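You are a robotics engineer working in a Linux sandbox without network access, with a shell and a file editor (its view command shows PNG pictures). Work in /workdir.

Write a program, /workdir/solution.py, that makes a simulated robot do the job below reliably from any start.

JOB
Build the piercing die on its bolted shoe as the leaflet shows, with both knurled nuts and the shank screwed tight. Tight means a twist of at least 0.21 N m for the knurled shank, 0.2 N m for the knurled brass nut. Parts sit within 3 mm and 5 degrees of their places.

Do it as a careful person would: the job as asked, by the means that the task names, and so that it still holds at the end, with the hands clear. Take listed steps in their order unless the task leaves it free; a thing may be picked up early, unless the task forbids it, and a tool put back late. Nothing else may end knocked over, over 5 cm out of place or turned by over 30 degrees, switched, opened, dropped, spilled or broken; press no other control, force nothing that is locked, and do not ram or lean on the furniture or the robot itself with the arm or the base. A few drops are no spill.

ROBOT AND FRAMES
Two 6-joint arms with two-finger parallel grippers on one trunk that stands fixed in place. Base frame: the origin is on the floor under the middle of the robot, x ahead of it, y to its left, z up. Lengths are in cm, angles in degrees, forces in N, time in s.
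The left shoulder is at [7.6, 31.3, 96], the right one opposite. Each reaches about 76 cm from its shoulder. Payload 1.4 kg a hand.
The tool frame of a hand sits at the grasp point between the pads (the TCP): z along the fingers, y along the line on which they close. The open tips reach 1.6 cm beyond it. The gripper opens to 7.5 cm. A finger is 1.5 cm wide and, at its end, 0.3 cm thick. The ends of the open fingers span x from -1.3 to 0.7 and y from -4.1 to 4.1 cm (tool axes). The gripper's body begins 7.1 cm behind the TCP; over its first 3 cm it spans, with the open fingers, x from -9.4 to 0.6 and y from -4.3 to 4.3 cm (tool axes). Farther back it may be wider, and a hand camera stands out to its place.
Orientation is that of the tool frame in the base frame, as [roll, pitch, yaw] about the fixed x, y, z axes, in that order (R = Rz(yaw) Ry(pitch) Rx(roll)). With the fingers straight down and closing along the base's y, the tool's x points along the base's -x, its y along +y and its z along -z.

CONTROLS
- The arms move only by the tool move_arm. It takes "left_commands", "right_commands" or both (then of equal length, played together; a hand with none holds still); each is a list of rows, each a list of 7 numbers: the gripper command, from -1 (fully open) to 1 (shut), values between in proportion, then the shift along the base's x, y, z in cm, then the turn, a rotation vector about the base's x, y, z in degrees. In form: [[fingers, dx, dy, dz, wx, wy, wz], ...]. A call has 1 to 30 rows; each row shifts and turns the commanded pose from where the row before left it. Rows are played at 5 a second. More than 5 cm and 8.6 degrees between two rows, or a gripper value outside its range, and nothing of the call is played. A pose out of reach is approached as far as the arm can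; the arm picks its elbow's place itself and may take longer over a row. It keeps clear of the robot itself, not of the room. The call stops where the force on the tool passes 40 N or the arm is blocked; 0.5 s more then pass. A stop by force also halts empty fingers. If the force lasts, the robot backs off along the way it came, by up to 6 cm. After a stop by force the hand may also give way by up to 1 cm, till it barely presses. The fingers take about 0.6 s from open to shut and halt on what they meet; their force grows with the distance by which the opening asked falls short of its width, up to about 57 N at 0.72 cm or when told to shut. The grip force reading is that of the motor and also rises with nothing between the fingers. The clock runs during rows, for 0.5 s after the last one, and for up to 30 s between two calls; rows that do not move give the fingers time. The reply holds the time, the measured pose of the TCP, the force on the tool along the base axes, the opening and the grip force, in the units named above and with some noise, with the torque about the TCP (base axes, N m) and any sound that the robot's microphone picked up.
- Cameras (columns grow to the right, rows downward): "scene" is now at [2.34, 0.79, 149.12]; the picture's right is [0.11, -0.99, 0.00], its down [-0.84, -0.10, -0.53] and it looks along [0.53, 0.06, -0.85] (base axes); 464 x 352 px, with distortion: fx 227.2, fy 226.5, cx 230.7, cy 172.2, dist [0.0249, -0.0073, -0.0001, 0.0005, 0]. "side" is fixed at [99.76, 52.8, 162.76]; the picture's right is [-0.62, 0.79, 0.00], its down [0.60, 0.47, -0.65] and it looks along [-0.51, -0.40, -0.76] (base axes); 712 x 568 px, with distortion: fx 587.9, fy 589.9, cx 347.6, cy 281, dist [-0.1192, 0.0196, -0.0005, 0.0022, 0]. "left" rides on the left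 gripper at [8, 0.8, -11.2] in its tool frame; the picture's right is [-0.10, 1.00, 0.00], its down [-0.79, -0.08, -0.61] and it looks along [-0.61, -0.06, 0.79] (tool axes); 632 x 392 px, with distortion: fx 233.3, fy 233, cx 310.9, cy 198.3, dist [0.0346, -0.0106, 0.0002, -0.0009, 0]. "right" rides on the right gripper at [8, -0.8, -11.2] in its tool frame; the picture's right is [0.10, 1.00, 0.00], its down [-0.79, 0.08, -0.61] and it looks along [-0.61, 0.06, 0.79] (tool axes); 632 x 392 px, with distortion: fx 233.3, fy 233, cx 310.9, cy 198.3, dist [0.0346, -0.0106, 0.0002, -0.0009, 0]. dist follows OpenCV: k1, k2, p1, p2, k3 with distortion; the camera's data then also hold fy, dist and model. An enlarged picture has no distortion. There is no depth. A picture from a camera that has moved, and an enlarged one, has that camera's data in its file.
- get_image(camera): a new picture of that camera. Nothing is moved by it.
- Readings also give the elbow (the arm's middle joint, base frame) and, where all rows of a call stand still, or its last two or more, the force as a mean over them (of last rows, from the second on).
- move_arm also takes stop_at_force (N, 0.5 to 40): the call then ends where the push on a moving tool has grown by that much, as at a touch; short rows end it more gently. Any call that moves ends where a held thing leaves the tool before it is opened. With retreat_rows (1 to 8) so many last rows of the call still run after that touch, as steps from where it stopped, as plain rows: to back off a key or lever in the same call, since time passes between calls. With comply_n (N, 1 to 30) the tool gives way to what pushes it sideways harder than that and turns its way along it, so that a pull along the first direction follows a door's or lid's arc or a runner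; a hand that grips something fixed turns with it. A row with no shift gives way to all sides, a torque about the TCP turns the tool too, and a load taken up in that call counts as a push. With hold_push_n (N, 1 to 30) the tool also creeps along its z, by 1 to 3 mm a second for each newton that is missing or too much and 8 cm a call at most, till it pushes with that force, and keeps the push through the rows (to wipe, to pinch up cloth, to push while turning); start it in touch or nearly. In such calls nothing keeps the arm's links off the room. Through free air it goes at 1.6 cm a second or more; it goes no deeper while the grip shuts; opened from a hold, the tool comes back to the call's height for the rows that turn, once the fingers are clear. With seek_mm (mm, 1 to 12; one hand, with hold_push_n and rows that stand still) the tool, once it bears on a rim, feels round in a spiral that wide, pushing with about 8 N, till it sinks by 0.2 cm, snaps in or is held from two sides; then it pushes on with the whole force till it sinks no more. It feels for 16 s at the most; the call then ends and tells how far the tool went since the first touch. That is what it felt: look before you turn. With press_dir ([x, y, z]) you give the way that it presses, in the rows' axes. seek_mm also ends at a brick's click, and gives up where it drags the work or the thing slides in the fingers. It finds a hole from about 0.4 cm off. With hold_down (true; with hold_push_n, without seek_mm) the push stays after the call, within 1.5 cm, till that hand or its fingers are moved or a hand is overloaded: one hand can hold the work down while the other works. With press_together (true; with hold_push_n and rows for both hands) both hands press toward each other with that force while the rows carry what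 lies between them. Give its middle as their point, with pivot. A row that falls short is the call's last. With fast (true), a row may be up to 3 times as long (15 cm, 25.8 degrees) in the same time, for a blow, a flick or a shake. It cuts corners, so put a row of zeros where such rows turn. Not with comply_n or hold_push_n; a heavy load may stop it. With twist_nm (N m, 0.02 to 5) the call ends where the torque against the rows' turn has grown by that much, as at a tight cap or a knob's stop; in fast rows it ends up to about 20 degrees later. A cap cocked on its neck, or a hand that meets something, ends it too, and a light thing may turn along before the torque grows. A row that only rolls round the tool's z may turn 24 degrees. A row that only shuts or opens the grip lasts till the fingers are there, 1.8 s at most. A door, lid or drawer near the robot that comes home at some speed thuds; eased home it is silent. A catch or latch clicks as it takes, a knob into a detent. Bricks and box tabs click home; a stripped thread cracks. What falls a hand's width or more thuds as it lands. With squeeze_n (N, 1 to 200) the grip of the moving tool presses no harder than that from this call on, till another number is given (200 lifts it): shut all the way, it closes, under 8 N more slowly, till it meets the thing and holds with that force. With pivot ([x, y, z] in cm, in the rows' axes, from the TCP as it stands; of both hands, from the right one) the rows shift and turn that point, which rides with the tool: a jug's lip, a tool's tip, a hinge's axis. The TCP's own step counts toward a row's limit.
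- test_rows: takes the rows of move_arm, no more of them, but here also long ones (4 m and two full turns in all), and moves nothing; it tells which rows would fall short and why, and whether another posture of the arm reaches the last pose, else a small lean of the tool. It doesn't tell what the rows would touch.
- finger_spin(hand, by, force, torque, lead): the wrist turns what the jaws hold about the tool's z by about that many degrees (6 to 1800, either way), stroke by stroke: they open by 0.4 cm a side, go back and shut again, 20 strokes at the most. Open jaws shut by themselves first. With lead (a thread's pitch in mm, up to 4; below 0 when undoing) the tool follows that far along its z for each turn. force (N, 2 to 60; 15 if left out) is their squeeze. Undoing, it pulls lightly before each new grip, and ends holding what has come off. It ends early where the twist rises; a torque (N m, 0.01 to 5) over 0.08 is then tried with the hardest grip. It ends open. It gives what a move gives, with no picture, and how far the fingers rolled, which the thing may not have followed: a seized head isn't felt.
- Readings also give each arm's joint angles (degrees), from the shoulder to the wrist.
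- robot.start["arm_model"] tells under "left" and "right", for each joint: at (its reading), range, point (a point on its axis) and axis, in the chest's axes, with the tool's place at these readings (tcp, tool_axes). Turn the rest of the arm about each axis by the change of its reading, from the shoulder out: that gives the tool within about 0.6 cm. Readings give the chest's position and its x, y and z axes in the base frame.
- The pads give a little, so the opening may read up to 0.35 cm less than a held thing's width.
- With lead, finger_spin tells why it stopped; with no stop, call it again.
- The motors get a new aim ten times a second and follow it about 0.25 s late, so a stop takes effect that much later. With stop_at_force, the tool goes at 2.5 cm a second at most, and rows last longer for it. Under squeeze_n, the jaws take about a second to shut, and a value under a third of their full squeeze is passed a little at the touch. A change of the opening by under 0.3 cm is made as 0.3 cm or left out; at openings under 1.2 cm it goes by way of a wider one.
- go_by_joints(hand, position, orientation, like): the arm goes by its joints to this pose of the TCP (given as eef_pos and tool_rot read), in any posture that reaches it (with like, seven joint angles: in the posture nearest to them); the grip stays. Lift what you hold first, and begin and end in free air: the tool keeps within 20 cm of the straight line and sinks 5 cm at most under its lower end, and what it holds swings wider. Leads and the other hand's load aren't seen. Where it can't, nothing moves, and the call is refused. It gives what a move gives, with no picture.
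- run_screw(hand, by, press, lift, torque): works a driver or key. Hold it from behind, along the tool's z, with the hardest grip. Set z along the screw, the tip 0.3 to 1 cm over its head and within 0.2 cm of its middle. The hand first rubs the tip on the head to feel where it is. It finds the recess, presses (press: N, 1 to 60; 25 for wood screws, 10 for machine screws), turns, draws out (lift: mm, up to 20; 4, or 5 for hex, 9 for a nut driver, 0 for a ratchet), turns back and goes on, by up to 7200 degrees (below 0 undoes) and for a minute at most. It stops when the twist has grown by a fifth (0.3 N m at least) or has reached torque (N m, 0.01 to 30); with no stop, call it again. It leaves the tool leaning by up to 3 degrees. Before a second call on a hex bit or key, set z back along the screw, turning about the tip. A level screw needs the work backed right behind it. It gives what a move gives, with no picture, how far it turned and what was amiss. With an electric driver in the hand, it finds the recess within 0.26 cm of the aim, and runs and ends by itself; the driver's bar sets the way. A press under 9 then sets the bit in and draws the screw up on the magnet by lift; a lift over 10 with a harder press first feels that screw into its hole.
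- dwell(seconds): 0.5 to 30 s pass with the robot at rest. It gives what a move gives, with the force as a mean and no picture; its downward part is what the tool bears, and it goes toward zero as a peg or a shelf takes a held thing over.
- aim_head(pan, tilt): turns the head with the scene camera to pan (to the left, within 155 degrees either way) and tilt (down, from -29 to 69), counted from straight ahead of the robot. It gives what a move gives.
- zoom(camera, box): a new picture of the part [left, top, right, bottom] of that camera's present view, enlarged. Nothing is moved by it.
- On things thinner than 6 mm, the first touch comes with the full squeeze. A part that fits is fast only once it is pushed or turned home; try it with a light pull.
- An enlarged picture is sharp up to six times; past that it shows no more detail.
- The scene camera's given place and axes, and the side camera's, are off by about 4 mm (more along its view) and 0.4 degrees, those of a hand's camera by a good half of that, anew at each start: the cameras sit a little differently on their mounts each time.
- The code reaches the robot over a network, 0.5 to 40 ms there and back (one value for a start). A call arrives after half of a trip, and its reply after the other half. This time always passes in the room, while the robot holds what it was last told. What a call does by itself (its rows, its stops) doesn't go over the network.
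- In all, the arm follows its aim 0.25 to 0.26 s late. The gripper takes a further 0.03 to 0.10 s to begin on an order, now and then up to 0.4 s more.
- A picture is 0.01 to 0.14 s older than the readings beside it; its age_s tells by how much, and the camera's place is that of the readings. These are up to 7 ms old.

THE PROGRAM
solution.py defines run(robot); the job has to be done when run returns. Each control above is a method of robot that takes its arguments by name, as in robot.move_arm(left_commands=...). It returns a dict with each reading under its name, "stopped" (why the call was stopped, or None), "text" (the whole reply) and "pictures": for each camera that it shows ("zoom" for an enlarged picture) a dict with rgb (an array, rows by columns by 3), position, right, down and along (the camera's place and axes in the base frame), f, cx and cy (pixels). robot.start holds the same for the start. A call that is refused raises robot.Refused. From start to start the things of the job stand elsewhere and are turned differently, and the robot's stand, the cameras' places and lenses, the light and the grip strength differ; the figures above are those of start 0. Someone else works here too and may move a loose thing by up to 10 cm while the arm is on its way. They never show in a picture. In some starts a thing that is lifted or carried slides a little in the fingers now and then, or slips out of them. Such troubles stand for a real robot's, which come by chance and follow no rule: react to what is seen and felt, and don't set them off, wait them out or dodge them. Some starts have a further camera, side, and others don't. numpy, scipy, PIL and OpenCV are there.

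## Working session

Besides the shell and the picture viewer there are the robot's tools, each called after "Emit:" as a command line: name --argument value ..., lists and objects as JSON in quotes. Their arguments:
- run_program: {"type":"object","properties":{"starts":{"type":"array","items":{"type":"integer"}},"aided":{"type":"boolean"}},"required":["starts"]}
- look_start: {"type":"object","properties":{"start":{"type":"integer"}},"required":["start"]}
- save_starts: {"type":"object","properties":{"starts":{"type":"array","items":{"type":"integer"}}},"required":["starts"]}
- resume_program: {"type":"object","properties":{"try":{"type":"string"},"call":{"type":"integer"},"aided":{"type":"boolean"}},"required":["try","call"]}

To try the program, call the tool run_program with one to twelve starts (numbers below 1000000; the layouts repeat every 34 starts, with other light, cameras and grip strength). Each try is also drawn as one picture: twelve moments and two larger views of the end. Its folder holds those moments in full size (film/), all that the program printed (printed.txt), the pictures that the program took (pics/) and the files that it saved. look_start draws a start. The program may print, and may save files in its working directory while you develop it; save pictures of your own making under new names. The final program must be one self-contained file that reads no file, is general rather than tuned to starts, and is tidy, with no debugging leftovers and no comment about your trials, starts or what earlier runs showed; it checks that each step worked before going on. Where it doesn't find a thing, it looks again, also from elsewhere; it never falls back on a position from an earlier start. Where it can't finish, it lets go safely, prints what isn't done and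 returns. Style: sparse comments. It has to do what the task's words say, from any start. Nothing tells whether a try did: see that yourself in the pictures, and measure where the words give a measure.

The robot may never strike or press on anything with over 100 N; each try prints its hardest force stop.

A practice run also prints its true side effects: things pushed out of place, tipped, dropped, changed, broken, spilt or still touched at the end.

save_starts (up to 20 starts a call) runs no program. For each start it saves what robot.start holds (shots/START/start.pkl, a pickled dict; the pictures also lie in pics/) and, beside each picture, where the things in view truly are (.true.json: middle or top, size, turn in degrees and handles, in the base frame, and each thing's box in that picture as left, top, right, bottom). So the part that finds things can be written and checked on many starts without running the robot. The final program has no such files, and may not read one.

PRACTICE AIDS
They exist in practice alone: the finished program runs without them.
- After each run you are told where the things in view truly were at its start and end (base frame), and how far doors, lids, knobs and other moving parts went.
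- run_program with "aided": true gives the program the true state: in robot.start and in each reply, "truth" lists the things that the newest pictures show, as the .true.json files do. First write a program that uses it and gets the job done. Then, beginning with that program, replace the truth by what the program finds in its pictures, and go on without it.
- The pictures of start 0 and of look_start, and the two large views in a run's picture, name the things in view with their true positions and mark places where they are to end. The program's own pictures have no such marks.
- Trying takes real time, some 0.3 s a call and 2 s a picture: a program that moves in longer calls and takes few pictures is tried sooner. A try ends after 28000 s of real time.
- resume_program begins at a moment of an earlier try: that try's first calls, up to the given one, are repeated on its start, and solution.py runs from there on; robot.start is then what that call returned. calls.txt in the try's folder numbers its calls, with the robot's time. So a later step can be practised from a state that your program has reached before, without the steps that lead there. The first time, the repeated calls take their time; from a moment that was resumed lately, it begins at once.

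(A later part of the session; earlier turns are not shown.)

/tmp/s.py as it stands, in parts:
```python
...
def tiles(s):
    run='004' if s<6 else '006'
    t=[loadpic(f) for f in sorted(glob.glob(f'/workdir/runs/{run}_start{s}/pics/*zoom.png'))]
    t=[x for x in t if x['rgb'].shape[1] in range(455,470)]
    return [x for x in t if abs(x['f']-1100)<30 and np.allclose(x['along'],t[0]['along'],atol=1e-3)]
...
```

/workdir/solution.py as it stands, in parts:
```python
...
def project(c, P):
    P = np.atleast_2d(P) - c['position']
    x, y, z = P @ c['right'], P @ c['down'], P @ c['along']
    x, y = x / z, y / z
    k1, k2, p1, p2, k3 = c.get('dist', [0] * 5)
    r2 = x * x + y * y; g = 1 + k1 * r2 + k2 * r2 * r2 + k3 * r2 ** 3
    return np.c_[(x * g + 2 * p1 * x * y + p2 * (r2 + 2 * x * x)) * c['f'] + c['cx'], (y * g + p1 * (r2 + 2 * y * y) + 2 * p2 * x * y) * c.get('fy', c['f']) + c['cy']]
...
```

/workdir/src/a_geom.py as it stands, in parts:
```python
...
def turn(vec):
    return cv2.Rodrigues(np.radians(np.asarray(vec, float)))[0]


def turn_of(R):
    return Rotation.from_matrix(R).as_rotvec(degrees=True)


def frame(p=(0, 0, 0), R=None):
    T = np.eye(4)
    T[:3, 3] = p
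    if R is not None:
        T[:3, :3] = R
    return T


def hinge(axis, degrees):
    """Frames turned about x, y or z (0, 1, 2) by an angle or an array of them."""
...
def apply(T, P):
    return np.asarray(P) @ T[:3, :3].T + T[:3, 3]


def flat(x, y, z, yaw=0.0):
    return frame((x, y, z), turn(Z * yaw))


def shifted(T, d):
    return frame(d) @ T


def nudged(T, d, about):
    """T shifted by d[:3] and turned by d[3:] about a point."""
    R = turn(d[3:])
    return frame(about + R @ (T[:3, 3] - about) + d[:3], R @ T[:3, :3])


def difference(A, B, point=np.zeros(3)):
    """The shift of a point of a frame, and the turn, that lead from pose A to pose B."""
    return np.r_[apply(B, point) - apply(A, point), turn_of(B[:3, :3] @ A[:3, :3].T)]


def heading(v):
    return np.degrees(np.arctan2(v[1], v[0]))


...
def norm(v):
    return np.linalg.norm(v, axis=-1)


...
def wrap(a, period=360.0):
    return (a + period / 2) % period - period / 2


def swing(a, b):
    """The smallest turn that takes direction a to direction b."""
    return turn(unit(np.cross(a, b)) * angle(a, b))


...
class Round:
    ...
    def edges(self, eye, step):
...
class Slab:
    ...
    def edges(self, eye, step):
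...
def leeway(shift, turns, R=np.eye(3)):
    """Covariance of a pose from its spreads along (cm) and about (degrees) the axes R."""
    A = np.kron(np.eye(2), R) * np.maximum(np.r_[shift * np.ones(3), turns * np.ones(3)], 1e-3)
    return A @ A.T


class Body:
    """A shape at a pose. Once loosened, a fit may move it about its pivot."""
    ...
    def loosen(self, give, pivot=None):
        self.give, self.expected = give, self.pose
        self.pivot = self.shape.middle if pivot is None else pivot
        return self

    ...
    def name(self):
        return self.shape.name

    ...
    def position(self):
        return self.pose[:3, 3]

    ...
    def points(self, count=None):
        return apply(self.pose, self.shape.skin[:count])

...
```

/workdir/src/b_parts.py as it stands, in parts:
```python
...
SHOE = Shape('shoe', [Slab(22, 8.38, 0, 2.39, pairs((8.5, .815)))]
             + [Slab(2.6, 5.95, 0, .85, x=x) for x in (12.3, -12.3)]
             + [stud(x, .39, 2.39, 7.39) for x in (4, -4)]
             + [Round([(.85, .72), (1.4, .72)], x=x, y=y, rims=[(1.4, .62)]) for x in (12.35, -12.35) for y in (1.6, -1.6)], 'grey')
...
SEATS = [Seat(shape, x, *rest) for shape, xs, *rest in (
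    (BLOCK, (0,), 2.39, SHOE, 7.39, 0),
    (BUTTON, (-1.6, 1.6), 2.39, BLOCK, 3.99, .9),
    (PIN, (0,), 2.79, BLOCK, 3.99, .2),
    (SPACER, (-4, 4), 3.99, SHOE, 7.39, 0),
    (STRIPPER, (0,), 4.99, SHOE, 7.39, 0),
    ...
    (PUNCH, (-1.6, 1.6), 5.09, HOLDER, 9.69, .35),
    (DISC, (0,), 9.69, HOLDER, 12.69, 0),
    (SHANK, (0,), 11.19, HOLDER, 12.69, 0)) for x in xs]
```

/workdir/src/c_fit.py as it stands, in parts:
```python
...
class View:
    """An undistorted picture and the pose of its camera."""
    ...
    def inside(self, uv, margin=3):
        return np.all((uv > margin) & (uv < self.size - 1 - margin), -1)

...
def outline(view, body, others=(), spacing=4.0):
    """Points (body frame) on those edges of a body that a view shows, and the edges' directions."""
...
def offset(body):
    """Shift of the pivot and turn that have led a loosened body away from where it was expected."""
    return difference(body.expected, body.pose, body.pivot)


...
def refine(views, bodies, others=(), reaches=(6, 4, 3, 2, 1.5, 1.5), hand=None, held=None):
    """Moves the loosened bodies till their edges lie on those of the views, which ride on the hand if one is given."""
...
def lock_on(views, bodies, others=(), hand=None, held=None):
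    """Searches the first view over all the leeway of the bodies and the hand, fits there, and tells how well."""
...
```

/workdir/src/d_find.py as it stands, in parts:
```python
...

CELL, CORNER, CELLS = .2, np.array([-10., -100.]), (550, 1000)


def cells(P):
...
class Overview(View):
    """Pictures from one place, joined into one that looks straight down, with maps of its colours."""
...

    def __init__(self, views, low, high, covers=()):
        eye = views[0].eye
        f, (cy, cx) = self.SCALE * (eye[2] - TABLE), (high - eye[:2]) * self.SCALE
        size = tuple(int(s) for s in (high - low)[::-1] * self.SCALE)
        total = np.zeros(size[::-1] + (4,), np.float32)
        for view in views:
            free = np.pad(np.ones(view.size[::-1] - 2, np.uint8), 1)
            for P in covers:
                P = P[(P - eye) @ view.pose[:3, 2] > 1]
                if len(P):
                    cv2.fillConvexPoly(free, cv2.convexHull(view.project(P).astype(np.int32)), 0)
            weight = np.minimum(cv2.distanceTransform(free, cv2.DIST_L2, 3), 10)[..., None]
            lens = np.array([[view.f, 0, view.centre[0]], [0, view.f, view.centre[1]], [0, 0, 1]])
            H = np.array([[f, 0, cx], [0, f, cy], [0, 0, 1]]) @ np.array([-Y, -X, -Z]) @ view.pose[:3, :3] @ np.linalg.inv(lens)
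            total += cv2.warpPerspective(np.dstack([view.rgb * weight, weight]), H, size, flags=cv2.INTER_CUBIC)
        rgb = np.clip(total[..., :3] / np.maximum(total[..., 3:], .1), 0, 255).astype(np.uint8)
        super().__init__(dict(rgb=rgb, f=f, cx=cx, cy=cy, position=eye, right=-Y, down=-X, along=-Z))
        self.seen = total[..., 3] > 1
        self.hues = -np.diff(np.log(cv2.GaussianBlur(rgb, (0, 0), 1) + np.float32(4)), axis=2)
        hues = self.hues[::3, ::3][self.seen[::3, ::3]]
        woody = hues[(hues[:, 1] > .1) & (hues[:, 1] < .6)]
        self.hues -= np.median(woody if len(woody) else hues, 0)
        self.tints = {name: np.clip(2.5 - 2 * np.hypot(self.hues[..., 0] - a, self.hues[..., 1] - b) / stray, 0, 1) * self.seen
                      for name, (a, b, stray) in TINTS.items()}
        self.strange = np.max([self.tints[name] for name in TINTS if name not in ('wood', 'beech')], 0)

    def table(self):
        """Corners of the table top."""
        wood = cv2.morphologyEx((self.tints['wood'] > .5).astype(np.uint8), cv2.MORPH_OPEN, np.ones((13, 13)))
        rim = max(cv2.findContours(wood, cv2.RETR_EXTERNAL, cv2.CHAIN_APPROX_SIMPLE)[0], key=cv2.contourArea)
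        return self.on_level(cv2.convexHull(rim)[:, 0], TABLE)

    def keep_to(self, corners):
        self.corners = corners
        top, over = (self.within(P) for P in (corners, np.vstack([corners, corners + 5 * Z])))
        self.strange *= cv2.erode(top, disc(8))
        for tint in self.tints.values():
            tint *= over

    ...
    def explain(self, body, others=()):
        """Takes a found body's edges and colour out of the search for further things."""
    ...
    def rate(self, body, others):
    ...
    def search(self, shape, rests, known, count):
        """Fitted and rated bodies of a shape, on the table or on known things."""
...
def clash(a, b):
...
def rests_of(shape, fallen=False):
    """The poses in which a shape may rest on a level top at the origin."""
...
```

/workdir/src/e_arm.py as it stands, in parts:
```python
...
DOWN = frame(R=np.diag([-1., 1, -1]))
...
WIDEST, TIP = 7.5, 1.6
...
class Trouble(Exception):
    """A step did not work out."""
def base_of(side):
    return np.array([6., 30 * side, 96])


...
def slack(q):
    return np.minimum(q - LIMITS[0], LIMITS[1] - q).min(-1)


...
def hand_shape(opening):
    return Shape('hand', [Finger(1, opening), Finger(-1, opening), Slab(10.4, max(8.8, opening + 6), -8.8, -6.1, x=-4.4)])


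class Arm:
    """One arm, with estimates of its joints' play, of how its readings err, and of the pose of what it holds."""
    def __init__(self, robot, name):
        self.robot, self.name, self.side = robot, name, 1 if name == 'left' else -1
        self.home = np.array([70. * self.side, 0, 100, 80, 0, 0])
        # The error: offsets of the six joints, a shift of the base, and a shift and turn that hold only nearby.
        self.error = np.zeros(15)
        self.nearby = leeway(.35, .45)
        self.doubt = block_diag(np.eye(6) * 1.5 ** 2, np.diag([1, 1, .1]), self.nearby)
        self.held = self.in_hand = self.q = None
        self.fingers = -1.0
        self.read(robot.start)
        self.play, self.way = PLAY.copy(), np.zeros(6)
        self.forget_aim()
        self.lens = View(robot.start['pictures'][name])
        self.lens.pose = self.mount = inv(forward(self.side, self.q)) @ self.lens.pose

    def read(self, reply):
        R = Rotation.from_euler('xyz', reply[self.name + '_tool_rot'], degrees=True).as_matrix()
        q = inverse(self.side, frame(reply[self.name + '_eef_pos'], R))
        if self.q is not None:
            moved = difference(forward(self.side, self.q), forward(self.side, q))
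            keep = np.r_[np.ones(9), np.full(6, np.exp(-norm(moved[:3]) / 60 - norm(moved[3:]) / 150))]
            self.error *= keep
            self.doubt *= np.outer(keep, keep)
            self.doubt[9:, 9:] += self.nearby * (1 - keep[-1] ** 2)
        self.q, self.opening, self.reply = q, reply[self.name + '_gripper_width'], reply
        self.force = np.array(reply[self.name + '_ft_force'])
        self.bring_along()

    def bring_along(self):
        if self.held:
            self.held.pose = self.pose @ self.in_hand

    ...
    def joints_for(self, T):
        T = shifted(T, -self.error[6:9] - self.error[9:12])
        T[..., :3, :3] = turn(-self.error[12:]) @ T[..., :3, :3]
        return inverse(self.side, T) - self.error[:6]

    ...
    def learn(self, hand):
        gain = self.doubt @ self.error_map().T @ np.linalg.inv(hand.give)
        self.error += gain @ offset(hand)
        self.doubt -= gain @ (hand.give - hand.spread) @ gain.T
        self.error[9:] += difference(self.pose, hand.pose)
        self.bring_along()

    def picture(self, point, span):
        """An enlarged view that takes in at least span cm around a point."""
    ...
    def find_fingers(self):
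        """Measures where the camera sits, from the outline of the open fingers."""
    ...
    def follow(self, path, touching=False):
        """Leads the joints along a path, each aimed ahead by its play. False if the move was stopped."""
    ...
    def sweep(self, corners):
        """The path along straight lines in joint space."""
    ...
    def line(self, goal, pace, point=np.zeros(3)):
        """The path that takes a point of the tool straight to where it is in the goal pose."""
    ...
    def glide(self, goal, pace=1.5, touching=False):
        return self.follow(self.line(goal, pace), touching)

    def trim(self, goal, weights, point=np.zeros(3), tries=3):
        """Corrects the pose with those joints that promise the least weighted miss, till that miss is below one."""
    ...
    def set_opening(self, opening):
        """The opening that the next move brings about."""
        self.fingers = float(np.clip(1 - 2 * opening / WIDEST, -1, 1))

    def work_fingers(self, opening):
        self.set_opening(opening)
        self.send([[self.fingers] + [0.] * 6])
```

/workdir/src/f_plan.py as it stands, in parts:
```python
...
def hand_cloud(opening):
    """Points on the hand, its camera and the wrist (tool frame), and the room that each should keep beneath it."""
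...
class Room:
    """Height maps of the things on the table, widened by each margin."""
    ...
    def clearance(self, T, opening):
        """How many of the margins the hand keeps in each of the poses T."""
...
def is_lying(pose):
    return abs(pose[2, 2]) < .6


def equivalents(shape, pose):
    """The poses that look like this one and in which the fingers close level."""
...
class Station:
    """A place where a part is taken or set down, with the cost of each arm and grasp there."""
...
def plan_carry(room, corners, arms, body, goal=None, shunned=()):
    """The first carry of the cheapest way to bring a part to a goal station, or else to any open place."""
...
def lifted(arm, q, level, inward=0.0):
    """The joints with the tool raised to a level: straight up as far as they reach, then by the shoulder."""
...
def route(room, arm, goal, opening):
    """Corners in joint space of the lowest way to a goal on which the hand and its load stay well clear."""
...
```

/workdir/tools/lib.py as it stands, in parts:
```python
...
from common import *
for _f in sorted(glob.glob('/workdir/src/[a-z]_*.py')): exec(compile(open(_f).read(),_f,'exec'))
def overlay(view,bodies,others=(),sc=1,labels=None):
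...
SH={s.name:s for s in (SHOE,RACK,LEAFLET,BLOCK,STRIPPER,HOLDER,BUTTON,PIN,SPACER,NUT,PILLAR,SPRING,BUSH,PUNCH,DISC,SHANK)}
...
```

```bash
cd /workdir; sed -i 's/(DISC, (0,), 9.69/(DISC, (0,), 10.39/' src/b_parts.py
cat >> src/f_plan.py <<'E'


def seat_station(room, arms, seat, pose):
    """The station at a seat, whose pose is given, as a function of the grasps."""
    poses = equivalents(seat.shape, shifted(pose, seat.drop * Z))
    rise = seat.entry - seat.z - seat.drop + 2
    return lambda grasps: Station(room, arms, seat.shape, grasps, poses, .7, rise, 20, sight=pose[:3, 3] + Z * (seat.entry - seat.z + .5))
E
cat > /tmp/p.py <<'E'
exec(open('/workdir/tools/lib.py').read())
class Rb: pass
def tilt_of(G): return np.degrees(np.arctan2(G[0,2],-G[2,2]))
for s in map(int,sys.argv[1:]):
    t0=time.time()
    rb=Rb();rb.start=pickle.load(open(f'/workdir/shots/{s}/start.pkl','rb'));arms=[Arm(rb,'left'),Arm(rb,'right')]
    B=[Body(SH[n],p) for n,p in pickle.load(open(f'/workdir/shots/{s}/found.pkl','rb'))]
    shoe=[b for b in B if b.shape is SHOE][0];loose=[b for b in B if b.shape.grip]
    y=shoe.position[1];corners=np.array([[23,y-64,74],[85,y-64,74],[85,y+64,74],[23,y+64,74.]])
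    out=[]
    for seat in SEATS:
        pose=shoe.pose@frame((seat.x,0,seat.z));txt=seat.shape.name[:4]
        for k in range(4):
            opts=[]
            for b in loose:
                if b.shape is seat.shape:
                    room=Room([o for o in B if o is not b]);c=plan_carry(room,corners,arms,b,seat_station(room,arms,seat,pose))
                    if c: opts.append((c.cost,len(opts),c,b))
            if not opts: txt+=' NONE';b=[b for b in loose if b.shape is seat.shape][0];txt+=str(b.position.round());b.pose=pose;loose.remove(b);break
            _,_,c,b=min(opts);b.pose=c.end;txt+=' %s%.0f:%.1f'%(c.arm.name[0],tilt_of(c.grasp),c.cost)
            if c.final: b.pose=pose;loose.remove(b);break
        if 'NONE' in txt or txt.count(':')>1 or c.cost>3.5: out.append(txt)
    print(s,'%.0fs'%(time.time()-t0),' | '.join(out))
E
(python3 /tmp/p.py 0 1 2 3 4 5 6 > /tmp/o1 2>&1 & python3 /tmp/p.py 7 8 9 10 11 12 13 > /tmp/o2 2>&1; wait); cat /tmp/o1 /tmp/o2
```

```text
0 6s nut r-15:4.7 l0:0.5 | spri r0:4.0 l0:0.5 | bush r35:7.8 l0:1.3 | punc l35:10.4 | punc l-30:5.0 | shan l-45:8.0
1 3s bloc l50:12.0 | butt l0:4.0 r0:0.5 | stri NONE[63. 14. 74.] | pill r35:4.6 | hold r45:9.8 | punc r-25:4.9 | punc l35:6.9 | shan NONE[ 56. -62.  76.]
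2 5s spac l25:4.9 | bush r25:3.6 | punc l20:8.2 | punc l-5:3.8 | shan r115:12.4 l-45:8.0
3 5s butt r25:3.6 | pin NONE[57.  7. 75.] | bush r30:5.0 | punc r45:9.1 | punc l-15:4.6 | shan r-45:8.0
4 4s spac l40:7.6 | spri r30:4.5 | spri r35:5.6 | bush r30:4.6 | punc l-20:7.2 | punc l-20:3.5 | shan r-75:12.6 r-45:8.0
5 5s butt r35:5.7 | butt l40:8.4 r0:0.5 | spac l0:4.1 r-5:0.6 | pill l45:7.3 | spri r30:3.7 | punc r35:5.9 | punc l35:6.9 | shan r-55:8.5 r0:0.0
6 4s punc l25:9.0 | punc l30:5.7 | shan r115:12.3 l-45:8.0
7 4s spri r-5:4.2 l0:0.5 | bush l25:3.7 | shan r-45:8.0
8 3s spri r-10:4.2 l0:0.5 | bush l25:3.6 | shan r75:10.5 l-5:0.1
9 5s bloc l15:5.4 r-10:1.4 | butt l-30:6.5 | pin l30:3.5 | spac l0:5.2 r-10:1.7 | spac l35:5.1 | stri l0:4.9 r-15:1.4 | pill l45:7.3 | spri r35:5.7 | bush r35:5.7 | punc l50:15.0 | punc l45:9.8 | shan r-45:8.0
10 5s bush l35:5.7 | bush l40:7.3 | disc r0:3.6 l0:0.1 | shan r-50:8.5 l0:0.0
11 5s nut r-5:4.2 l0:0.5 | spri l40:6.3 | disc r30:5.5 l0:0.0 | shan r-50:8.5 l0:0.0
12 5s butt l25:4.9 | spri r30:3.7 | punc l25:9.0 | punc l30:5.7 | shan r-90:11.5 r-45:8.0
13 4s butt l0:4.0 r0:0.5 | stri l0:3.5 r0:0.0 | pill r45:7.3 | spri r45:8.1 | punc r35:7.1 | punc l40:7.1 | shan r-45:8.5
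```

```bash
cd /workdir; python3 - <<'E'
s=open('src/d_find.py').read()
s=s.replace('def __init__(self, views, low, high, covers=()):','def __init__(self, views):')
s=s.replace('''        eye = views[0].eye
        f, (cy''','''        eye, (low, high) = views[0].eye, BENCH
        f, (cy''')
a=s.index('            for P in covers:');b=s.index('            weight = np.minimum(cv2.dist')
s=s[:a]+s[b:]
s=s.replace('''CELLS = .2, np.array([-10., -100.]), (550, 1000)
''','''CELLS = .2, np.array([-10., -100.]), (550, 1000)
BENCH = np.array([[16, -95.], [78, 95.]])
''')
s+='''

def take_overview(robot, pan=0, tilt=57):
    robot.aim_head(pan=pan, tilt=tilt)
    whole = View(robot.get_image(camera='scene')['pictures']['scene'])
    uv = whole.project(np.stack(np.meshgrid(np.arange(19, 77, 2.), np.arange(-82, 83, 2.), TABLE + 1), -1).reshape(-1, 3))
    uv = uv[whole.inside(uv, -4)]
    (w, h), tiles = whole.size * whole.f / 1100, []
    for top in np.arange(max(uv[:, 1].min() - 6, 0), uv[:, 1].max(), h - 4):
        band = np.clip(uv[abs(uv[:, 1] - top - h / 2) < h / 2 + 6, 0], 0, whole.size[0])
        top = min(top, whole.size[1] - h)
        for left in np.linspace(band.min(), band.max() - w, int((np.ptp(band) - 4) / (w - 4)) + 1):
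            box = np.round([left, top, left + w, top + h], 1).tolist()
            tiles.append(View(robot.zoom(camera='scene', box=box)['pictures']['zoom']))
    overview = Overview(tiles)
    overview.keep_to(overview.table())
    return overview


def find_parts(overview, known, wanted):
    """Finds as many as it can of the wanted shapes, the plain ones first so that they explain their edges."""
    known, wanted, found = list(known), list(wanted), []

    def accept(score, body):
        note('  found %s %.2f' % (body.name, score), body.position, 'lying' if is_lying(body.pose) else '')  # dev
        wanted.remove(body.shape)
        found.append(body)
        known.append(body)
        overview.explain(body, known)

    def racked(rack):
        for x, bore in RACK_HOLES:
            for shape in (PILLAR, PUNCH):
                if shape in wanted and 0 < bore - shape.solids[0].outside[1, 1] < .2:
                    body = Body(shape, rack.pose @ frame((x, 0, .6))).loosen(leeway((.1, .1, 0), (2, 2, 0)), Z)
                    refine([overview], [body], known, (4, 3, 2, 1.5))
                    if overview.rate(body, known) > .25:
                        accept(overview.rate(body, known), body)

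    for body in known:
        overview.explain(body, known)
    for group in ([SHOE], [RACK], [HOLDER], [STRIPPER], [BLOCK], [DISC, SPRING, SPACER, BUSH, NUT, SHANK], [BUTTON], [PIN]):
        rated = [hit for shape in group if shape in wanted for fallen in ((False, True) if shape in (SHANK, PIN) else (False,))
                 for hit in overview.search(shape, rests_of(shape, fallen), known, wanted.count(shape) + 4)]
        for score, body in sorted(rated, key=lambda hit: -hit[0]):
            if score > .3 and body.shape in wanted and not any(clash(body, other) for other in known):
                accept(score, body)
        for rack in [body for body in known if body.shape is RACK and RACK in group]:
            racked(rack)
    return found
'''
open('src/d_find.py','w').write(s)
s=open('src/e_arm.py').read()
s=s.replace('70. * self.side','82. * self.side')
open('src/e_arm.py','w').write(s)
E
cat > src/g_job.py <<'E'


# ---------------------------------------------------------------- the job

def strictness(along, about, R=np.eye(3)):
    """Weights for a miss of pose, from what may be left along (cm) and about (degrees) the axes R."""
    return np.kron(np.eye(2), R.T) / np.r_[along, about][:, None]


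def level_axes(pose):
    """Level axes whose y is the line on which the fingers close."""
    return swing(Y, pose[:3, 1] * (1, 1, 0)) if pose[1, 1] > -.99 else turn(180 * Z)


class Job:
    def __init__(self, robot):
        self.robot = robot
        self.arms = [Arm(robot, 'left'), Arm(robot, 'right')]
        self.shoe = self.corners = None
        self.fixtures, self.loose, self.built = [], [], {}

    @property
    def assembly(self):
        return [self.shoe, *self.built.values()]

    def things(self, without=None):
        return [b for b in self.assembly + self.fixtures + self.loose if b is not without]

    def near(self, body, distance=14):
        return [b for b in self.things(body) if norm(b.middle - body.middle) < b.shape.radius + distance]

    def seat_pose(self, seat):
        return self.shoe.pose @ frame((seat.x, 0, seat.z))

    # ------------------------------------------------------------ getting about

    def travel(self, arm, goal, opening=None):
        for other in self.arms:
            if other is not arm:
                self.park(other)
        corners = route(Room(self.things(arm.held)), arm, goal, max(arm.opening, opening or 0))
        if opening:
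            arm.set_opening(opening)
        if not arm.follow(arm.sweep(corners)):
            raise Trouble('stopped on the way')

    def park(self, arm):
        if abs(arm.q - arm.home).max() > 8:
            arm.follow(arm.sweep(route(Room(self.things(arm.held)), arm, arm.home, arm.opening)))

    # ------------------------------------------------------------ looking

    def survey(self):
        for arm in self.arms:
            self.park(arm)
        overview = take_overview(self.robot)
        self.corners = overview.corners
        leaflet = overview.leaflet()
        known = ([leaflet] if leaflet else []) + (self.assembly if self.shoe else [])
        wanted = [RACK] + [seat.shape for seat in SEATS if seat not in self.built] + ([] if self.shoe else [SHOE])
        found = find_parts(overview, known, wanted)
        self.shoe = self.shoe or next((b for b in found if b.shape is SHOE), None)
        self.fixtures = [b for b in known + found if b.shape in (LEAFLET, RACK)]
        self.loose = [b for b in found if b.shape.grip]
        trace('survey', overview, known + found)  # dev
        if not self.shoe:
            raise Trouble('the shoe was not found')
        self.shoe.give = None

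    def loosen_assembly(self):
        for seat, body in self.built.items():
            lean = .8 if body.shape is PILLAR else .2
            body.loosen(leeway((.05, .05, .02), (lean, lean, 0 if body.shape.round else .4)), 1.2 * Z)
            body.expected = min(equivalents(body.shape, self.seat_pose(seat)), key=lambda T: abs(T - body.pose).sum())

    def get_bearings(self, arm):
        """Learns how an arm's readings err, from views of the shoe."""
        toward = heading(self.shoe.position - base_of(arm.side))
        for spin in np.array([-55, 0, 55]) * arm.side:
            poses = np.array([flat(*self.shoe.middle, toward + spin) @ hinge(1, -tilt) @ DOWN @ frame(-EYE - far * arm.mount[:3, 2])
                              for far in (24, 28, 32) for tilt in (-10, 0, 10, 20)])
            joints = arm.joints_for(poses)
            fine = (slack(joints) > 5) & (poses[:, 2, 3] > TABLE + 11) & (Room(self.things()).clearance(shifted(poses, -3 * Z), WIDEST) > 6)
            if fine.any():
                self.travel(arm, joints[fine.argmax()])
                view, hand = arm.picture(self.shoe.middle, 24), arm.hand()
                score = lock_on([view], self.assembly, [hand], hand)
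                refine([view], self.assembly, [hand], (2, 1.5), hand)
                note('bearings %s %.2f' % (arm.name, score), offset(hand), np.sqrt(np.diag(hand.give)))  # dev
                trace('bearings', view, self.assembly, hand)  # dev
                if score > .4:
                    arm.learn(hand)

    def look_at(self, arm, body, stray):
        """Fits a loose part, and the hand with it, in a new picture."""
        racked = body.shape in (PILLAR, PUNCH) and not is_lying(body.pose)
        lean = 1.5 if racked else .2 if body.position[2] < TABLE + .1 or is_lying(body.pose) else .7
        spin = 0 if body.shape.round and not is_lying(body.pose) else 1 + 5 * stray
        start, hand = body.pose, arm.hand()
        body.loosen(leeway((stray, stray, .04), (lean, lean, spin)))
        view = arm.picture(body.middle, 1.5 * body.shape.radius + 2.5 + 5 * stray)
        others = [hand, *self.near(body)]
        score = lock_on([view], [body], others, hand)
        refine([view], [body], others, (2, 1.5), hand)
        note('  look %s %.2f' % (body.name, score), 'body', offset(body), 'hand', offset(hand))  # dev
        trace('look', view, [body], *others)  # dev
        if score < .42:
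            body.pose = start
            raise Trouble(f'the {body.name} is not where it was')
        arm.learn(hand)
        return body.pose @ inv(start)

    def look_in_hand(self, arm, view, others):
        held = arm.held
        pivot, R = apply(inv(held.pose), arm.pose[:3, 3] + arm.pose[:3, 2]), level_axes(arm.pose)
        start = held.pose
        for slip in (1, 4):
            held.pose = start
            held.loosen(leeway((.12 * slip, .06, .12 * slip), (.7, 1.2 * slip, 0 if held.shape.round else .7), R), pivot)
            score = lock_on(view, [held], others)
            if score > .45:
                return score
        trace('lost', view[0], [held], *others)  # dev
        held.pose = start
        raise Trouble(f'the {held.name} was not seen in the hand')

    def look_at_seat(self, arm, seat):
        """Fits the held part and the hand against the assembly."""
        held, hand = arm.held, arm.hand()
        self.loosen_assembly()
        focus = held.position + Z * min(held.shape.high[2] / 2 - .5, 1)
        wide = arm.picture(focus, 13 if held.shape.round else held.shape.radius + 9)
        views = [arm.picture(focus, 2.2 + min(2.4 * held.shape.radius, 7)), wide] if held.shape.round else [wide]
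        own = self.look_in_hand(arm, views, [hand, *self.assembly])
        score = lock_on(views[::-1], self.assembly, [hand, held], hand, held)
        refine(views, [held, *self.assembly], [hand], (3, 2, 1.5), hand, held)
        note('  seat look %.2f %.2f' % (own, score), 'held', offset(held), 'hand', offset(hand))  # dev
        for view in views: trace('seat', view, [held, *self.assembly], hand)  # dev
        if score < .3:
            arm.bring_along()
            raise Trouble('the assembly was not recognised')
        arm.in_hand = inv(hand.pose) @ held.pose
        arm.learn(hand)

    # ------------------------------------------------------------ taking and setting down

    def take(self, body, carry):
        arm, shape = carry.arm, body.shape
        opening, goal = min(shape.grip.width + 1.2, WIDEST), carry.start @ carry.grasp
        cloud, sink = hand_cloud(round(opening, 1))
        above = max(-(Room(self.things()).gap(apply(goal, cloud)) - sink).min(), 0) + 2.5
        close = min(body.points()[:, 2].max() - apply(goal, TIP * Z)[2] + .7, 2.2)
        self.travel(arm, lifted(arm, arm.joints_for(goal), goal[2, 3] + above), opening)
        goal = self.look_at(arm, body, .6) @ goal
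        for height in [4.5] * int(above > 7.5) + [close]:
            arm.glide(shifted(goal, height * Z), 2.5)
            goal = self.look_at(arm, body, .1) @ goal
        R = level_axes(goal)
        arm.trim(shifted(goal, close * Z), strictness((.15, .12, .5), (1.5, 2, 3 if shape.round else 1), R), TIP * Z, 2)
        arm.glide(goal, .8)
        arm.trim(goal, strictness((.2, .15, .1), (1.5, 2, 3 if shape.round else 1.5), R), TIP * Z, 2)
        note('  before grip', difference(goal, arm.pose, TIP * Z), arm.force)  # dev
        arm.work_fingers(0)
        note('  gripped', arm.opening, arm.reply[arm.name + '_grasp_force'], difference(goal, arm.pose, TIP * Z), arm.force)  # dev
        if not -.5 < arm.opening - shape.grip.width < .3:
            raise Trouble(f'the fingers missed the {body.name}')
        found = inv(arm.pose) @ body.pose @ flat(0, 0, 0, heading((inv(body.pose) @ goal @ inv(carry.grasp))[:3, 0]))
        if (inv(body.pose) @ goal @ inv(carry.grasp))[2, 2] < 0:
            found = inv(arm.pose) @ goal @ inv(carry.grasp)
        pads = apply(inv(found), Z) * (not shape.round, 0, 1)
        squared = nudged(found, np.r_[0, 0, 0, turn_of(swing(found[:3, 1] * np.sign(found[1, 1]), Y))], apply(found, pads))
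        arm.held, arm.in_hand = body, shifted(squared, -Y * apply(squared, pads)[1])
        self.loose.remove(body)
        if not arm.glide(shifted(arm.pose, 3.2 * Z), 1.2, touching=shape in (PILLAR, PUNCH)):
            raise Trouble(f'the {body.name} could not be lifted')

    def let_go(self, arm, spare=.7):
        body = arm.held
        arm.work_fingers(body.shape.grip.width + spare)
        arm.held = None
        clear = body.points()[:, 2].max() - apply(arm.pose, TIP * Z)[2]
        arm.follow(arm.sweep([arm.q, lifted(arm, arm.q, arm.pose[2, 3] + 1.2), lifted(arm, arm.q, arm.pose[2, 3] + max(clear + 1, 2))]))
        return body

    def set_down(self, carry):
        arm, body, end = carry.arm, carry.arm.held, carry.end
        goal = end @ inv(arm.in_hand)
        self.travel(arm, lifted(arm, arm.joints_for(goal), goal[2, 3] + 3))
        view, hand = arm.picture(body.middle, 1.5 * body.shape.radius + 3), arm.hand()
        self.look_in_hand(arm, [view], [hand])
        arm.in_hand = inv(arm.pose) @ body.pose
        goal = end @ inv(arm.in_hand)
        arm.glide(shifted(goal, .6 * Z))
        for depth in (.3, .8):
            arm.glide(shifted(goal, -depth * Z), .4, touching=True)
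            note('  set down', difference(goal, arm.pose), arm.force)  # dev
            if arm.pose[2, 3] - goal[2, 3] > .2 - depth:
                break
        place = body.middle
        self.let_go(arm, 1.2)
        body.pose = end if is_lying(end) or not body.shape.round else flat(*end[:2, 3], TABLE)
        body.pose = shifted(body.pose, (place - apply(end, body.shape.middle)) * (1, 1, 0))
        self.loose.append(body)

    # ------------------------------------------------------------ fitting parts

    def mouth(self, seat, like):
        """The pose of a part that just enters its seat, turned like the given pose."""
        guides = [b for b in self.assembly if b.shape is seat.guide]
        if not seat.shape.round and len(guides) == 2:
            a, b = (apply(g.pose, (0, 0, seat.entry + TABLE - g.position[2])) for g in guides)
            place, yaw = (a + b) / 2, heading(a - b)
        else:
            place = apply(self.shoe.pose, (seat.x, 0, seat.entry))
            guide = min(guides, key=lambda g: norm(g.position - place))
            place = apply(guide.pose @ inv(guide.expected), place) if guide is not self.shoe else place
            yaw = heading(guide.pose[:3, 0])
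        turned = heading(like[:3, 0])
        return flat(*place, turned if seat.shape.round else turned + wrap(yaw - turned, 180))

    def steer(self, arm, pose, tries=4):
        """Brings the foot of the held part over a pose."""
        shape = arm.held.shape
        weights = strictness((.045, .045, .12), (1, 1, 6) if shape.round else (1.2, 1.2, .45 / (shape.radius / 5.7)))
        arm.trim(pose @ inv(arm.in_hand), weights, arm.in_hand[:3, 3], tries)

    def lower(self, arm, pose, pace=.4):
        """Lowers the held part to a pose and tells how far above it that has ended."""
        arm.follow(arm.line(pose @ inv(arm.in_hand), pace, arm.in_hand[:3, 3]), touching=True)
        note('  lowered', difference(pose, arm.held.pose), arm.force, arm.reply['stopped'] or '')  # dev
        return arm.held.position[2] - pose[2, 3]

    def enter(self, arm, seat, like):
        """Brings the held part into the mouth of its seat."""
        depth = min(seat.entry - seat.z - seat.drop, .7)
        goal = shifted(self.mouth(seat, like), (2.3 if seat.shape is HOLDER else 1.5) * Z) @ inv(arm.in_hand)
        self.travel(arm, arm.joints_for(goal))
        self.look_at_seat(arm, seat)
        for _ in range(6):
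            arm.glide(shifted(self.mouth(seat, like), .35 * Z) @ inv(arm.in_hand), 1)
            self.look_at_seat(arm, seat)
            note('  over mouth', difference(self.mouth(seat, like), arm.held.pose))  # dev
            self.steer(arm, shifted(self.mouth(seat, like), .2 * Z))
            note('  steered', difference(self.mouth(seat, like), arm.held.pose), arm.force)  # dev
            self.lower(arm, shifted(self.mouth(seat, like), -depth * Z))
            self.look_at_seat(arm, seat)
            miss = difference(self.mouth(seat, like), arm.held.pose)
            note('  probed', miss)  # dev
            if miss[2] < -.35:
                return
        raise Trouble(f'the {seat.shape.name} did not go in')

    def insert(self, carry, seat):
        arm = carry.arm
        self.enter(arm, seat, carry.end)
        home = shifted(self.mouth(seat, carry.end), (seat.z + seat.drop - seat.entry) * Z)
        if arm.held.position[2] - home[2, 3] > .3:
            self.lower(arm, home, .8)
        body = self.let_go(arm)
        self.check(arm, seat, body)

    def check(self, arm, seat, body):
        """Makes sure that a part that was let go is at its seat."""
        hand = arm.hand()
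        self.loosen_assembly()
        body.pose = min(equivalents(body.shape, self.seat_pose(seat)), key=lambda T: abs(T - body.pose).sum())
        body.loosen(leeway((.06, .06, .4), (1, 1, 0 if body.shape.round else .5)))
        view = arm.picture(body.position + Z * body.shape.high[2] * .7, 6 + 1.2 * body.shape.radius)
        lock_on([view], self.assembly, [hand, body], hand)
        score = lock_on([view], [body], [hand, *self.assembly])
        refine([view], [body, *self.assembly], [hand], (3, 2, 1.5), hand)
        note('  check %s %.2f' % (body.name, score), offset(body), 'hand', offset(hand))  # dev
        trace('check', view, [body, *self.assembly], hand)  # dev
        self.built[seat] = body

    def choose(self, seat):
        options = []
        for body in self.loose:
            if body.shape is seat.shape:
                room = Room(self.things(body))
                carry = plan_carry(room, self.corners, self.arms, body, seat_station(room, self.arms, seat, self.seat_pose(seat)))
                options += [(body, carry)] if carry else []
        if not options:
            raise Trouble(f'no {seat.shape.name} can be taken')
        return min(options, key=lambda option: option[1].cost)

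    def fit(self, seat):
        for _ in range(5):
            body, carry = self.choose(seat)
            note(body.name.upper(), seat.x, carry.arm.name, 'cost %.1f' % carry.cost, 'tilt %.0f' % heading((-carry.grasp[2, 2], carry.grasp[0, 2])), body.position, 'final' if carry.final else carry.end[:3, 3])  # dev
            self.take(body, carry)
            if carry.final:
                return self.insert(carry, seat)
            self.set_down(carry)

    def prepare(self):
        for arm in self.arms:
            arm.find_fingers()
            note('mount', arm.mount[:3, 3])  # dev
        self.survey()
        for arm in self.arms:
            self.get_bearings(arm)
E
cat > src/dev_main.py <<'E'


import os, sys, pickle, time, traceback
sys.stdout = open('log.txt', 'w', buffering=1)
np.set_printoptions(precision=2, suppress=True, linewidth=200)
DEV = dict(calls=0, t=0.0, n=0, pics=0)
SH = {s.name: s for s in (SHOE, RACK, LEAFLET, BLOCK, STRIPPER, HOLDER, BUTTON, PIN, SPACER, NUT, PILLAR, SPRING, BUSH, PUNCH, DISC, SHANK)}
os.makedirs('tr', exist_ok=True)


def note(*a):
    print('%d %.0f' % (DEV['calls'], DEV['t']), *a)


def trace(tag, view, bodies, *others):
    im = view.rgb.copy()
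    for b in bodies:
        P, _ = outline(view, b, [*bodies, *others], 5)
        for u, v in view.project(apply(b.pose, P)) if len(P) else []:
            im[int(round(v)), int(round(u))] = (255, 0, 255)
    name = 'tr/%04d_%s' % (DEV['calls'], tag)
    while os.path.exists(name + '.jpg'): name += '_'
    cv2.imwrite(name + '.jpg', im[..., ::-1], [cv2.IMWRITE_JPEG_QUALITY, 92])
    pack = lambda b: (b.name, b.pose, b.give, b.expected, b.pivot, b.shape.solids[0].half * 2 if b.name == 'hand' else 0)
    pickle.dump(dict(png=cv2.imencode('.webp', view.rgb, [cv2.IMWRITE_WEBP_QUALITY, 97])[1], f=view.f, centre=view.centre, pose=view.pose,
                     bodies=[pack(b) for b in bodies], others=[pack(b) for b in others]), open(name + '.pkl', 'wb'))


class Counted:
    Refused = None

    def __init__(self, robot):
        self.robot, self.start, self.Refused = robot, robot.start, robot.Refused

    def __getattr__(self, name):
        def call(**kw):
            r = getattr(self.robot, name)(**kw)
            DEV['calls'] += 1
            DEV['t'] = r.get('t', DEV['t'])
            if 't' in r:
                DEV['last'] = {k: v for k, v in r.items() if k != 'pictures'}
            if r.get('stopped') or name == 'finger_spin' or 'seek_mm' in kw or 'sound' in r.get('text', '').lower() or 'hear' in r.get('text', '').lower():
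                note('   >>', name, r.get('stopped'), '|', ' / '.join(l for l in r['text'].split('\n') if not l.startswith(('left_', 'right_', 'chest', 'head', 't:')))[:500])
            return r
        return call


def checkpoint(job):
    import io
    class P(pickle.Pickler):
        def persistent_id(self, o):
            if isinstance(o, Shape) and o.name in SH: return ('shape', o.name)
            if isinstance(o, Seat): return ('seat', SEATS.index(o))
            if isinstance(o, Counted): return ('robot', '')
            if isinstance(o, type) and globals().get(o.__name__) is o and o.__module__ == Job.__module__: return ('class', o.__name__)
    os.makedirs('state', exist_ok=True)
    P(open('state/%d.pkl' % DEV['calls'], 'wb')).dump((job, dict(DEV)))
    note('checkpoint')


def resumed(robot):
    if robot.start['t'] < .01:
        return None
    class U(pickle.Unpickler):
        def persistent_load(self, p):
            return {'shape': SH.get, 'seat': lambda k: SEATS[k], 'robot': lambda k: robot, 'class': globals().get}[p[0]](p[1])
    job, dev = U(open(open('/workdir/resume.txt').read().strip(), 'rb')).load()
    DEV.update(dev)
    for arm in job.arms:
        note('resumed', robot.start['t'], dev['t'], robot.start.get(arm.name + '_eef_pos'), dev['last'][arm.name + '_eef_pos'])
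    return job
E
cat > src/x_try.py <<'E'


def run(robot):
    robot = Counted(robot)
    try:
        job = resumed(robot)
        if not job:
            job = Job(robot)
            job.prepare()
        for seat in SEATS[:7]:
            if seat not in job.built:
                checkpoint(job)
                job.fit(seat)
        checkpoint(job)
    except Exception:
        traceback.print_exc(file=sys.stdout)
E
cat > tools/build.py <<'E'
import glob,sys,re
mode=sys.argv[1] if len(sys.argv)>1 else 'dev'
parts=[f for f in sorted(glob.glob('/workdir/src/[a-w]_*.py'))]
txt=''.join(open(f).read() for f in parts)
if mode=='final':
    txt=''.join(l for l in txt.splitlines(True) if not l.rstrip().endswith('# dev'))
else:
    txt+=open('/workdir/src/dev_main.py').read()
    if mode!='dev': txt+=open('/workdir/src/%s.py'%mode).read()
open('/workdir/solution.py','w').write(txt);compile(txt,'solution.py','exec');print(len(txt.splitlines()),'lines')
E
sed -i "s#src/\[a-z\]_\*.py#src/[a-w]_*.py#" tools/lib.py; cat >> tools/lib.py <<'E'
def note(*a): print(*a)
def trace(*a): pass
def load_trace(path):
    d=pickle.load(open(path,'rb'));T=d['pose']
    v=View(dict(rgb=cv2.imdecode(d['png'],1),f=d['f'],cx=d['centre'][0],cy=d['centre'][1],position=T[:3,3],right=T[:3,0],down=T[:3,1],along=T[:3,2]))
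    def un(t):
        b=Body(hand_shape(t[5]) if t[0]=='hand' else SH[t[0]],t[1]);b.give,b.expected,b.pivot=t[2:5];return b
    return v,[un(t) for t in d['bodies']],[un(t) for t in d['others']]
E
python3 tools/build.py x_try
```

```text
1717 lines
```

Emit:
run_program --starts '[0]'

```text
start 0: the program ran to its end; ended at 49 s after 31 calls; force stops 0; side effects: none; picture: runs/008_start0/film.png
truly, at the start (base frame, cm): black die block middle [39.6, 14.4, 74.8], turned 116.0 degrees; yellow stripper plate middle [46.1, 53.4, 74.4], turned 68.0 degrees; short locating pin middle [39.2, 54.9, 75.0], turned -16.0 degrees; red punch holder middle [35.1, -9.7, 76.2], turned -91.0 degrees; black backing disc middle [63.9, -10.0, 74.4], turned 139.0 degrees; guide pillar middle [59.7, 52.3, 80.0], turned -73.0 degrees; steel die button middle [40.7, 2.4, 74.8], turned -55.0 degrees; green spacer middle [40.8, 28.4, 74.5], turned -131.0 degrees; blue die spring middle [52.2, -43.9, 76.6], turned -131.0 degrees; brass guide bush middle [63.4, -1.7, 75.2], turned 12.0 degrees; piercing punch middle [62.6, 43.2, 77.2], turned -73.0 degrees; guide pillar middle [61.2, 47.5, 80.0], turned -73.0 degrees; steel die button middle [49.8, 25.3, 74.8], turned 125.0 degrees; green spacer middle [45.4, 44.3, 74.5], turned 164.0 degrees; blue die spring middle [53.2, -17.2, 76.6], turned -121.0 degrees; brass guide bush middle [47.4, -32.6, 75.2], turned 93.0 degrees
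truly, at the end (base frame, cm): black die block middle [37.9, 20.6, 74.8], turned 117.0 degrees; yellow stripper plate middle [46.1, 53.4, 74.4], turned 68.0 degrees; short locating pin middle [39.2, 54.9, 75.0], turned -16.0 degrees; red punch holder middle [35.1, -9.7, 76.2], turned -91.0 degrees; black backing disc middle [63.9, -10.0, 74.4], turned 139.0 degrees; guide pillar middle [59.7, 52.3, 80.0], turned -73.0 degrees; steel die button middle [40.7, 2.4, 74.8], turned -55.0 degrees; green spacer middle [40.8, 28.4, 74.5], turned -131.0 degrees; blue die spring middle [52.2, -43.9, 76.6], turned -131.0 degrees; brass guide bush middle [63.4, -1.7, 75.2], turned 12.0 degrees; piercing punch middle [62.6, 43.2, 77.2], turned -73.0 degrees; guide pillar middle [61.2, 47.5, 80.0], turned -73.0 degrees; steel die button middle [49.8, 25.3, 74.8], turned 125.0 degrees; green spacer middle [45.4, 44.3, 74.5], turned 164.0 degrees; blue die spring middle [53.2, -17.2, 76.6], turned -121.0 degrees; brass guide bush middle [47.4, -32.6, 75.2], turned 93.0 degrees
```

```bash
cd /workdir; cat runs/008_start0/log.txt; cat runs/008_start0/printed.txt; wc -l solution.py src/*.py
```

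```text
1 0 mount [  8.18   0.74 -11.02]
2 0 mount [  8.3   -0.91 -11.42]
17 8   found shoe 0.90 [49.31  8.95 74.  ] 
17 8   found rack 0.76 [61.56 42.68 74.  ] 
17 8   found pillar 0.65 [59.07 50.85 74.6 ] 
17 8   found pillar 0.66 [60.52 46.09 74.6 ] 
17 8   found punch 0.55 [61.83 41.8  74.6 ] 
17 8   found punch 0.54 [62.99 38.   74.6 ] 
17 8   found holder 1.04 [ 34.43 -10.64  74.  ] 
17 8   found stripper 0.97 [45.59 52.09 74.  ] 
17 8   found block 1.06 [39.   13.38 74.  ] 
17 8   found spring 1.03 [ 52.36 -18.15  74.  ] 
17 8   found spring 1.02 [ 51.33 -44.81  74.  ] 
17 8   found spacer 0.97 [44.83 43.02 74.  ] 
17 8   found nut 0.93 [ 60.8  -27.07  74.  ] 
17 8   found nut 0.93 [43.16 -3.9  74.  ] 
17 8   found disc 0.93 [ 63.   -11.05  74.  ] 
17 8   found spacer 0.92 [40.23 27.27 74.  ] 
17 8   found bush 0.74 [ 46.57 -33.53  74.  ] 
17 8   found bush 0.68 [62.59 -2.74 74.  ] 
17 8   found shank 0.56 [45.5  -9.54 75.64] lying
17 8   found button 0.76 [39.95  1.43 74.  ] 
17 8   found button 0.69 [49.14 24.07 74.  ] 
17 8   found pin 0.59 [38.71 53.6  74.  ] 
19 19 bearings left 0.83 [-0.52 -0.94  0.1   2.02  0.86 -1.6 ] [1.46 1.65 1.38 1.77 2.5  2.17]
21 22 bearings left 0.87 [-0.03 -0.09 -0.04  0.13  0.12 -0.33] [0.31 0.31 0.3  0.44 0.49 0.41]
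23 24 bearings left 0.86 [ 0.19 -0.04  0.03 -0.14 -0.31 -0.14] [0.31 0.3  0.31 0.45 0.46 0.4 ]
26 35 bearings right 0.84 [-0.59 -0.87  0.11 -1.81 -1.71  2.16] [1.55 1.59 1.44 2.08 2.26 2.17]
28 38 bearings right 0.91 [ 0.1  -0.02 -0.19 -0.07 -0.    0.11] [0.37 0.35 0.34 0.54 0.6  0.46]
28 38 checkpoint
28 38 BLOCK 0 left cost 0.3 tilt 0 [39.   13.38 74.  ] final
31 49   look block 0.25 body [ 0.57  0.58 -0.   -0.   -0.    1.3 ] hand [-0.31 -0.31  0.07 -0.03  0.03 -0.01]
Traceback (most recent call last):
  File "solution.py", line 1714, in run
    job.fit(seat)
    ~~~~~~~^^^^^^
  File "solution.py", line 1619, in fit
    self.take(body, carry)
    ~~~~~~~~~^^^^^^^^^^^^^
  File "solution.py", line 1482, in take
    goal = self.look_at(arm, body, .6) @ goal
           ~~~~~~~~~~~~^^^^^^^^^^^^^^^
  File "solution.py", line 1437, in look_at
    raise Trouble(f'the {body.name} is not where it was')
<run_path>.Trouble: the block is not where it was
  1717 solution.py
   294 src/a_geom.py
    71 src/b_parts.py
   242 src/c_fit.py
   257 src/d_find.py
    71 src/dev_main.py
   240 src/e_arm.py
    19 src/exp1.py
    52 src/exp2.py
    54 src/exp3.py
    33 src/exp4.py
   224 src/f_plan.py
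   302 src/g_job.py
    68 src/kin0.py
    16 src/x_try.py
  3660 total
```

```bash
cd /workdir; cat >> src/g_job.py <<'E'

    def recover(self):
        for arm in self.arms:
            if arm.held and abs(arm.opening - arm.held.shape.grip.width) < .5:
                raise Trouble('still holding')
            arm.held = None
        self.survey()
E
cat > src/x_try.py <<'E'


def run(robot):
    robot = Counted(robot)
    try:
        job = resumed(robot)
        if not job:
            job = Job(robot)
            job.prepare()
        for seat in SEATS[:7]:
            for attempt in range(3):
                if seat not in job.built:
                    checkpoint(job)
                    try:
                        job.fit(seat)
                    except Trouble as e:
                        note('TROUBLE', e)
                        job.recover()
        checkpoint(job)
    except Exception:
        traceback.print_exc(file=sys.stdout)
E
python3 tools/build.py x_try
```

```text
1729 lines
```

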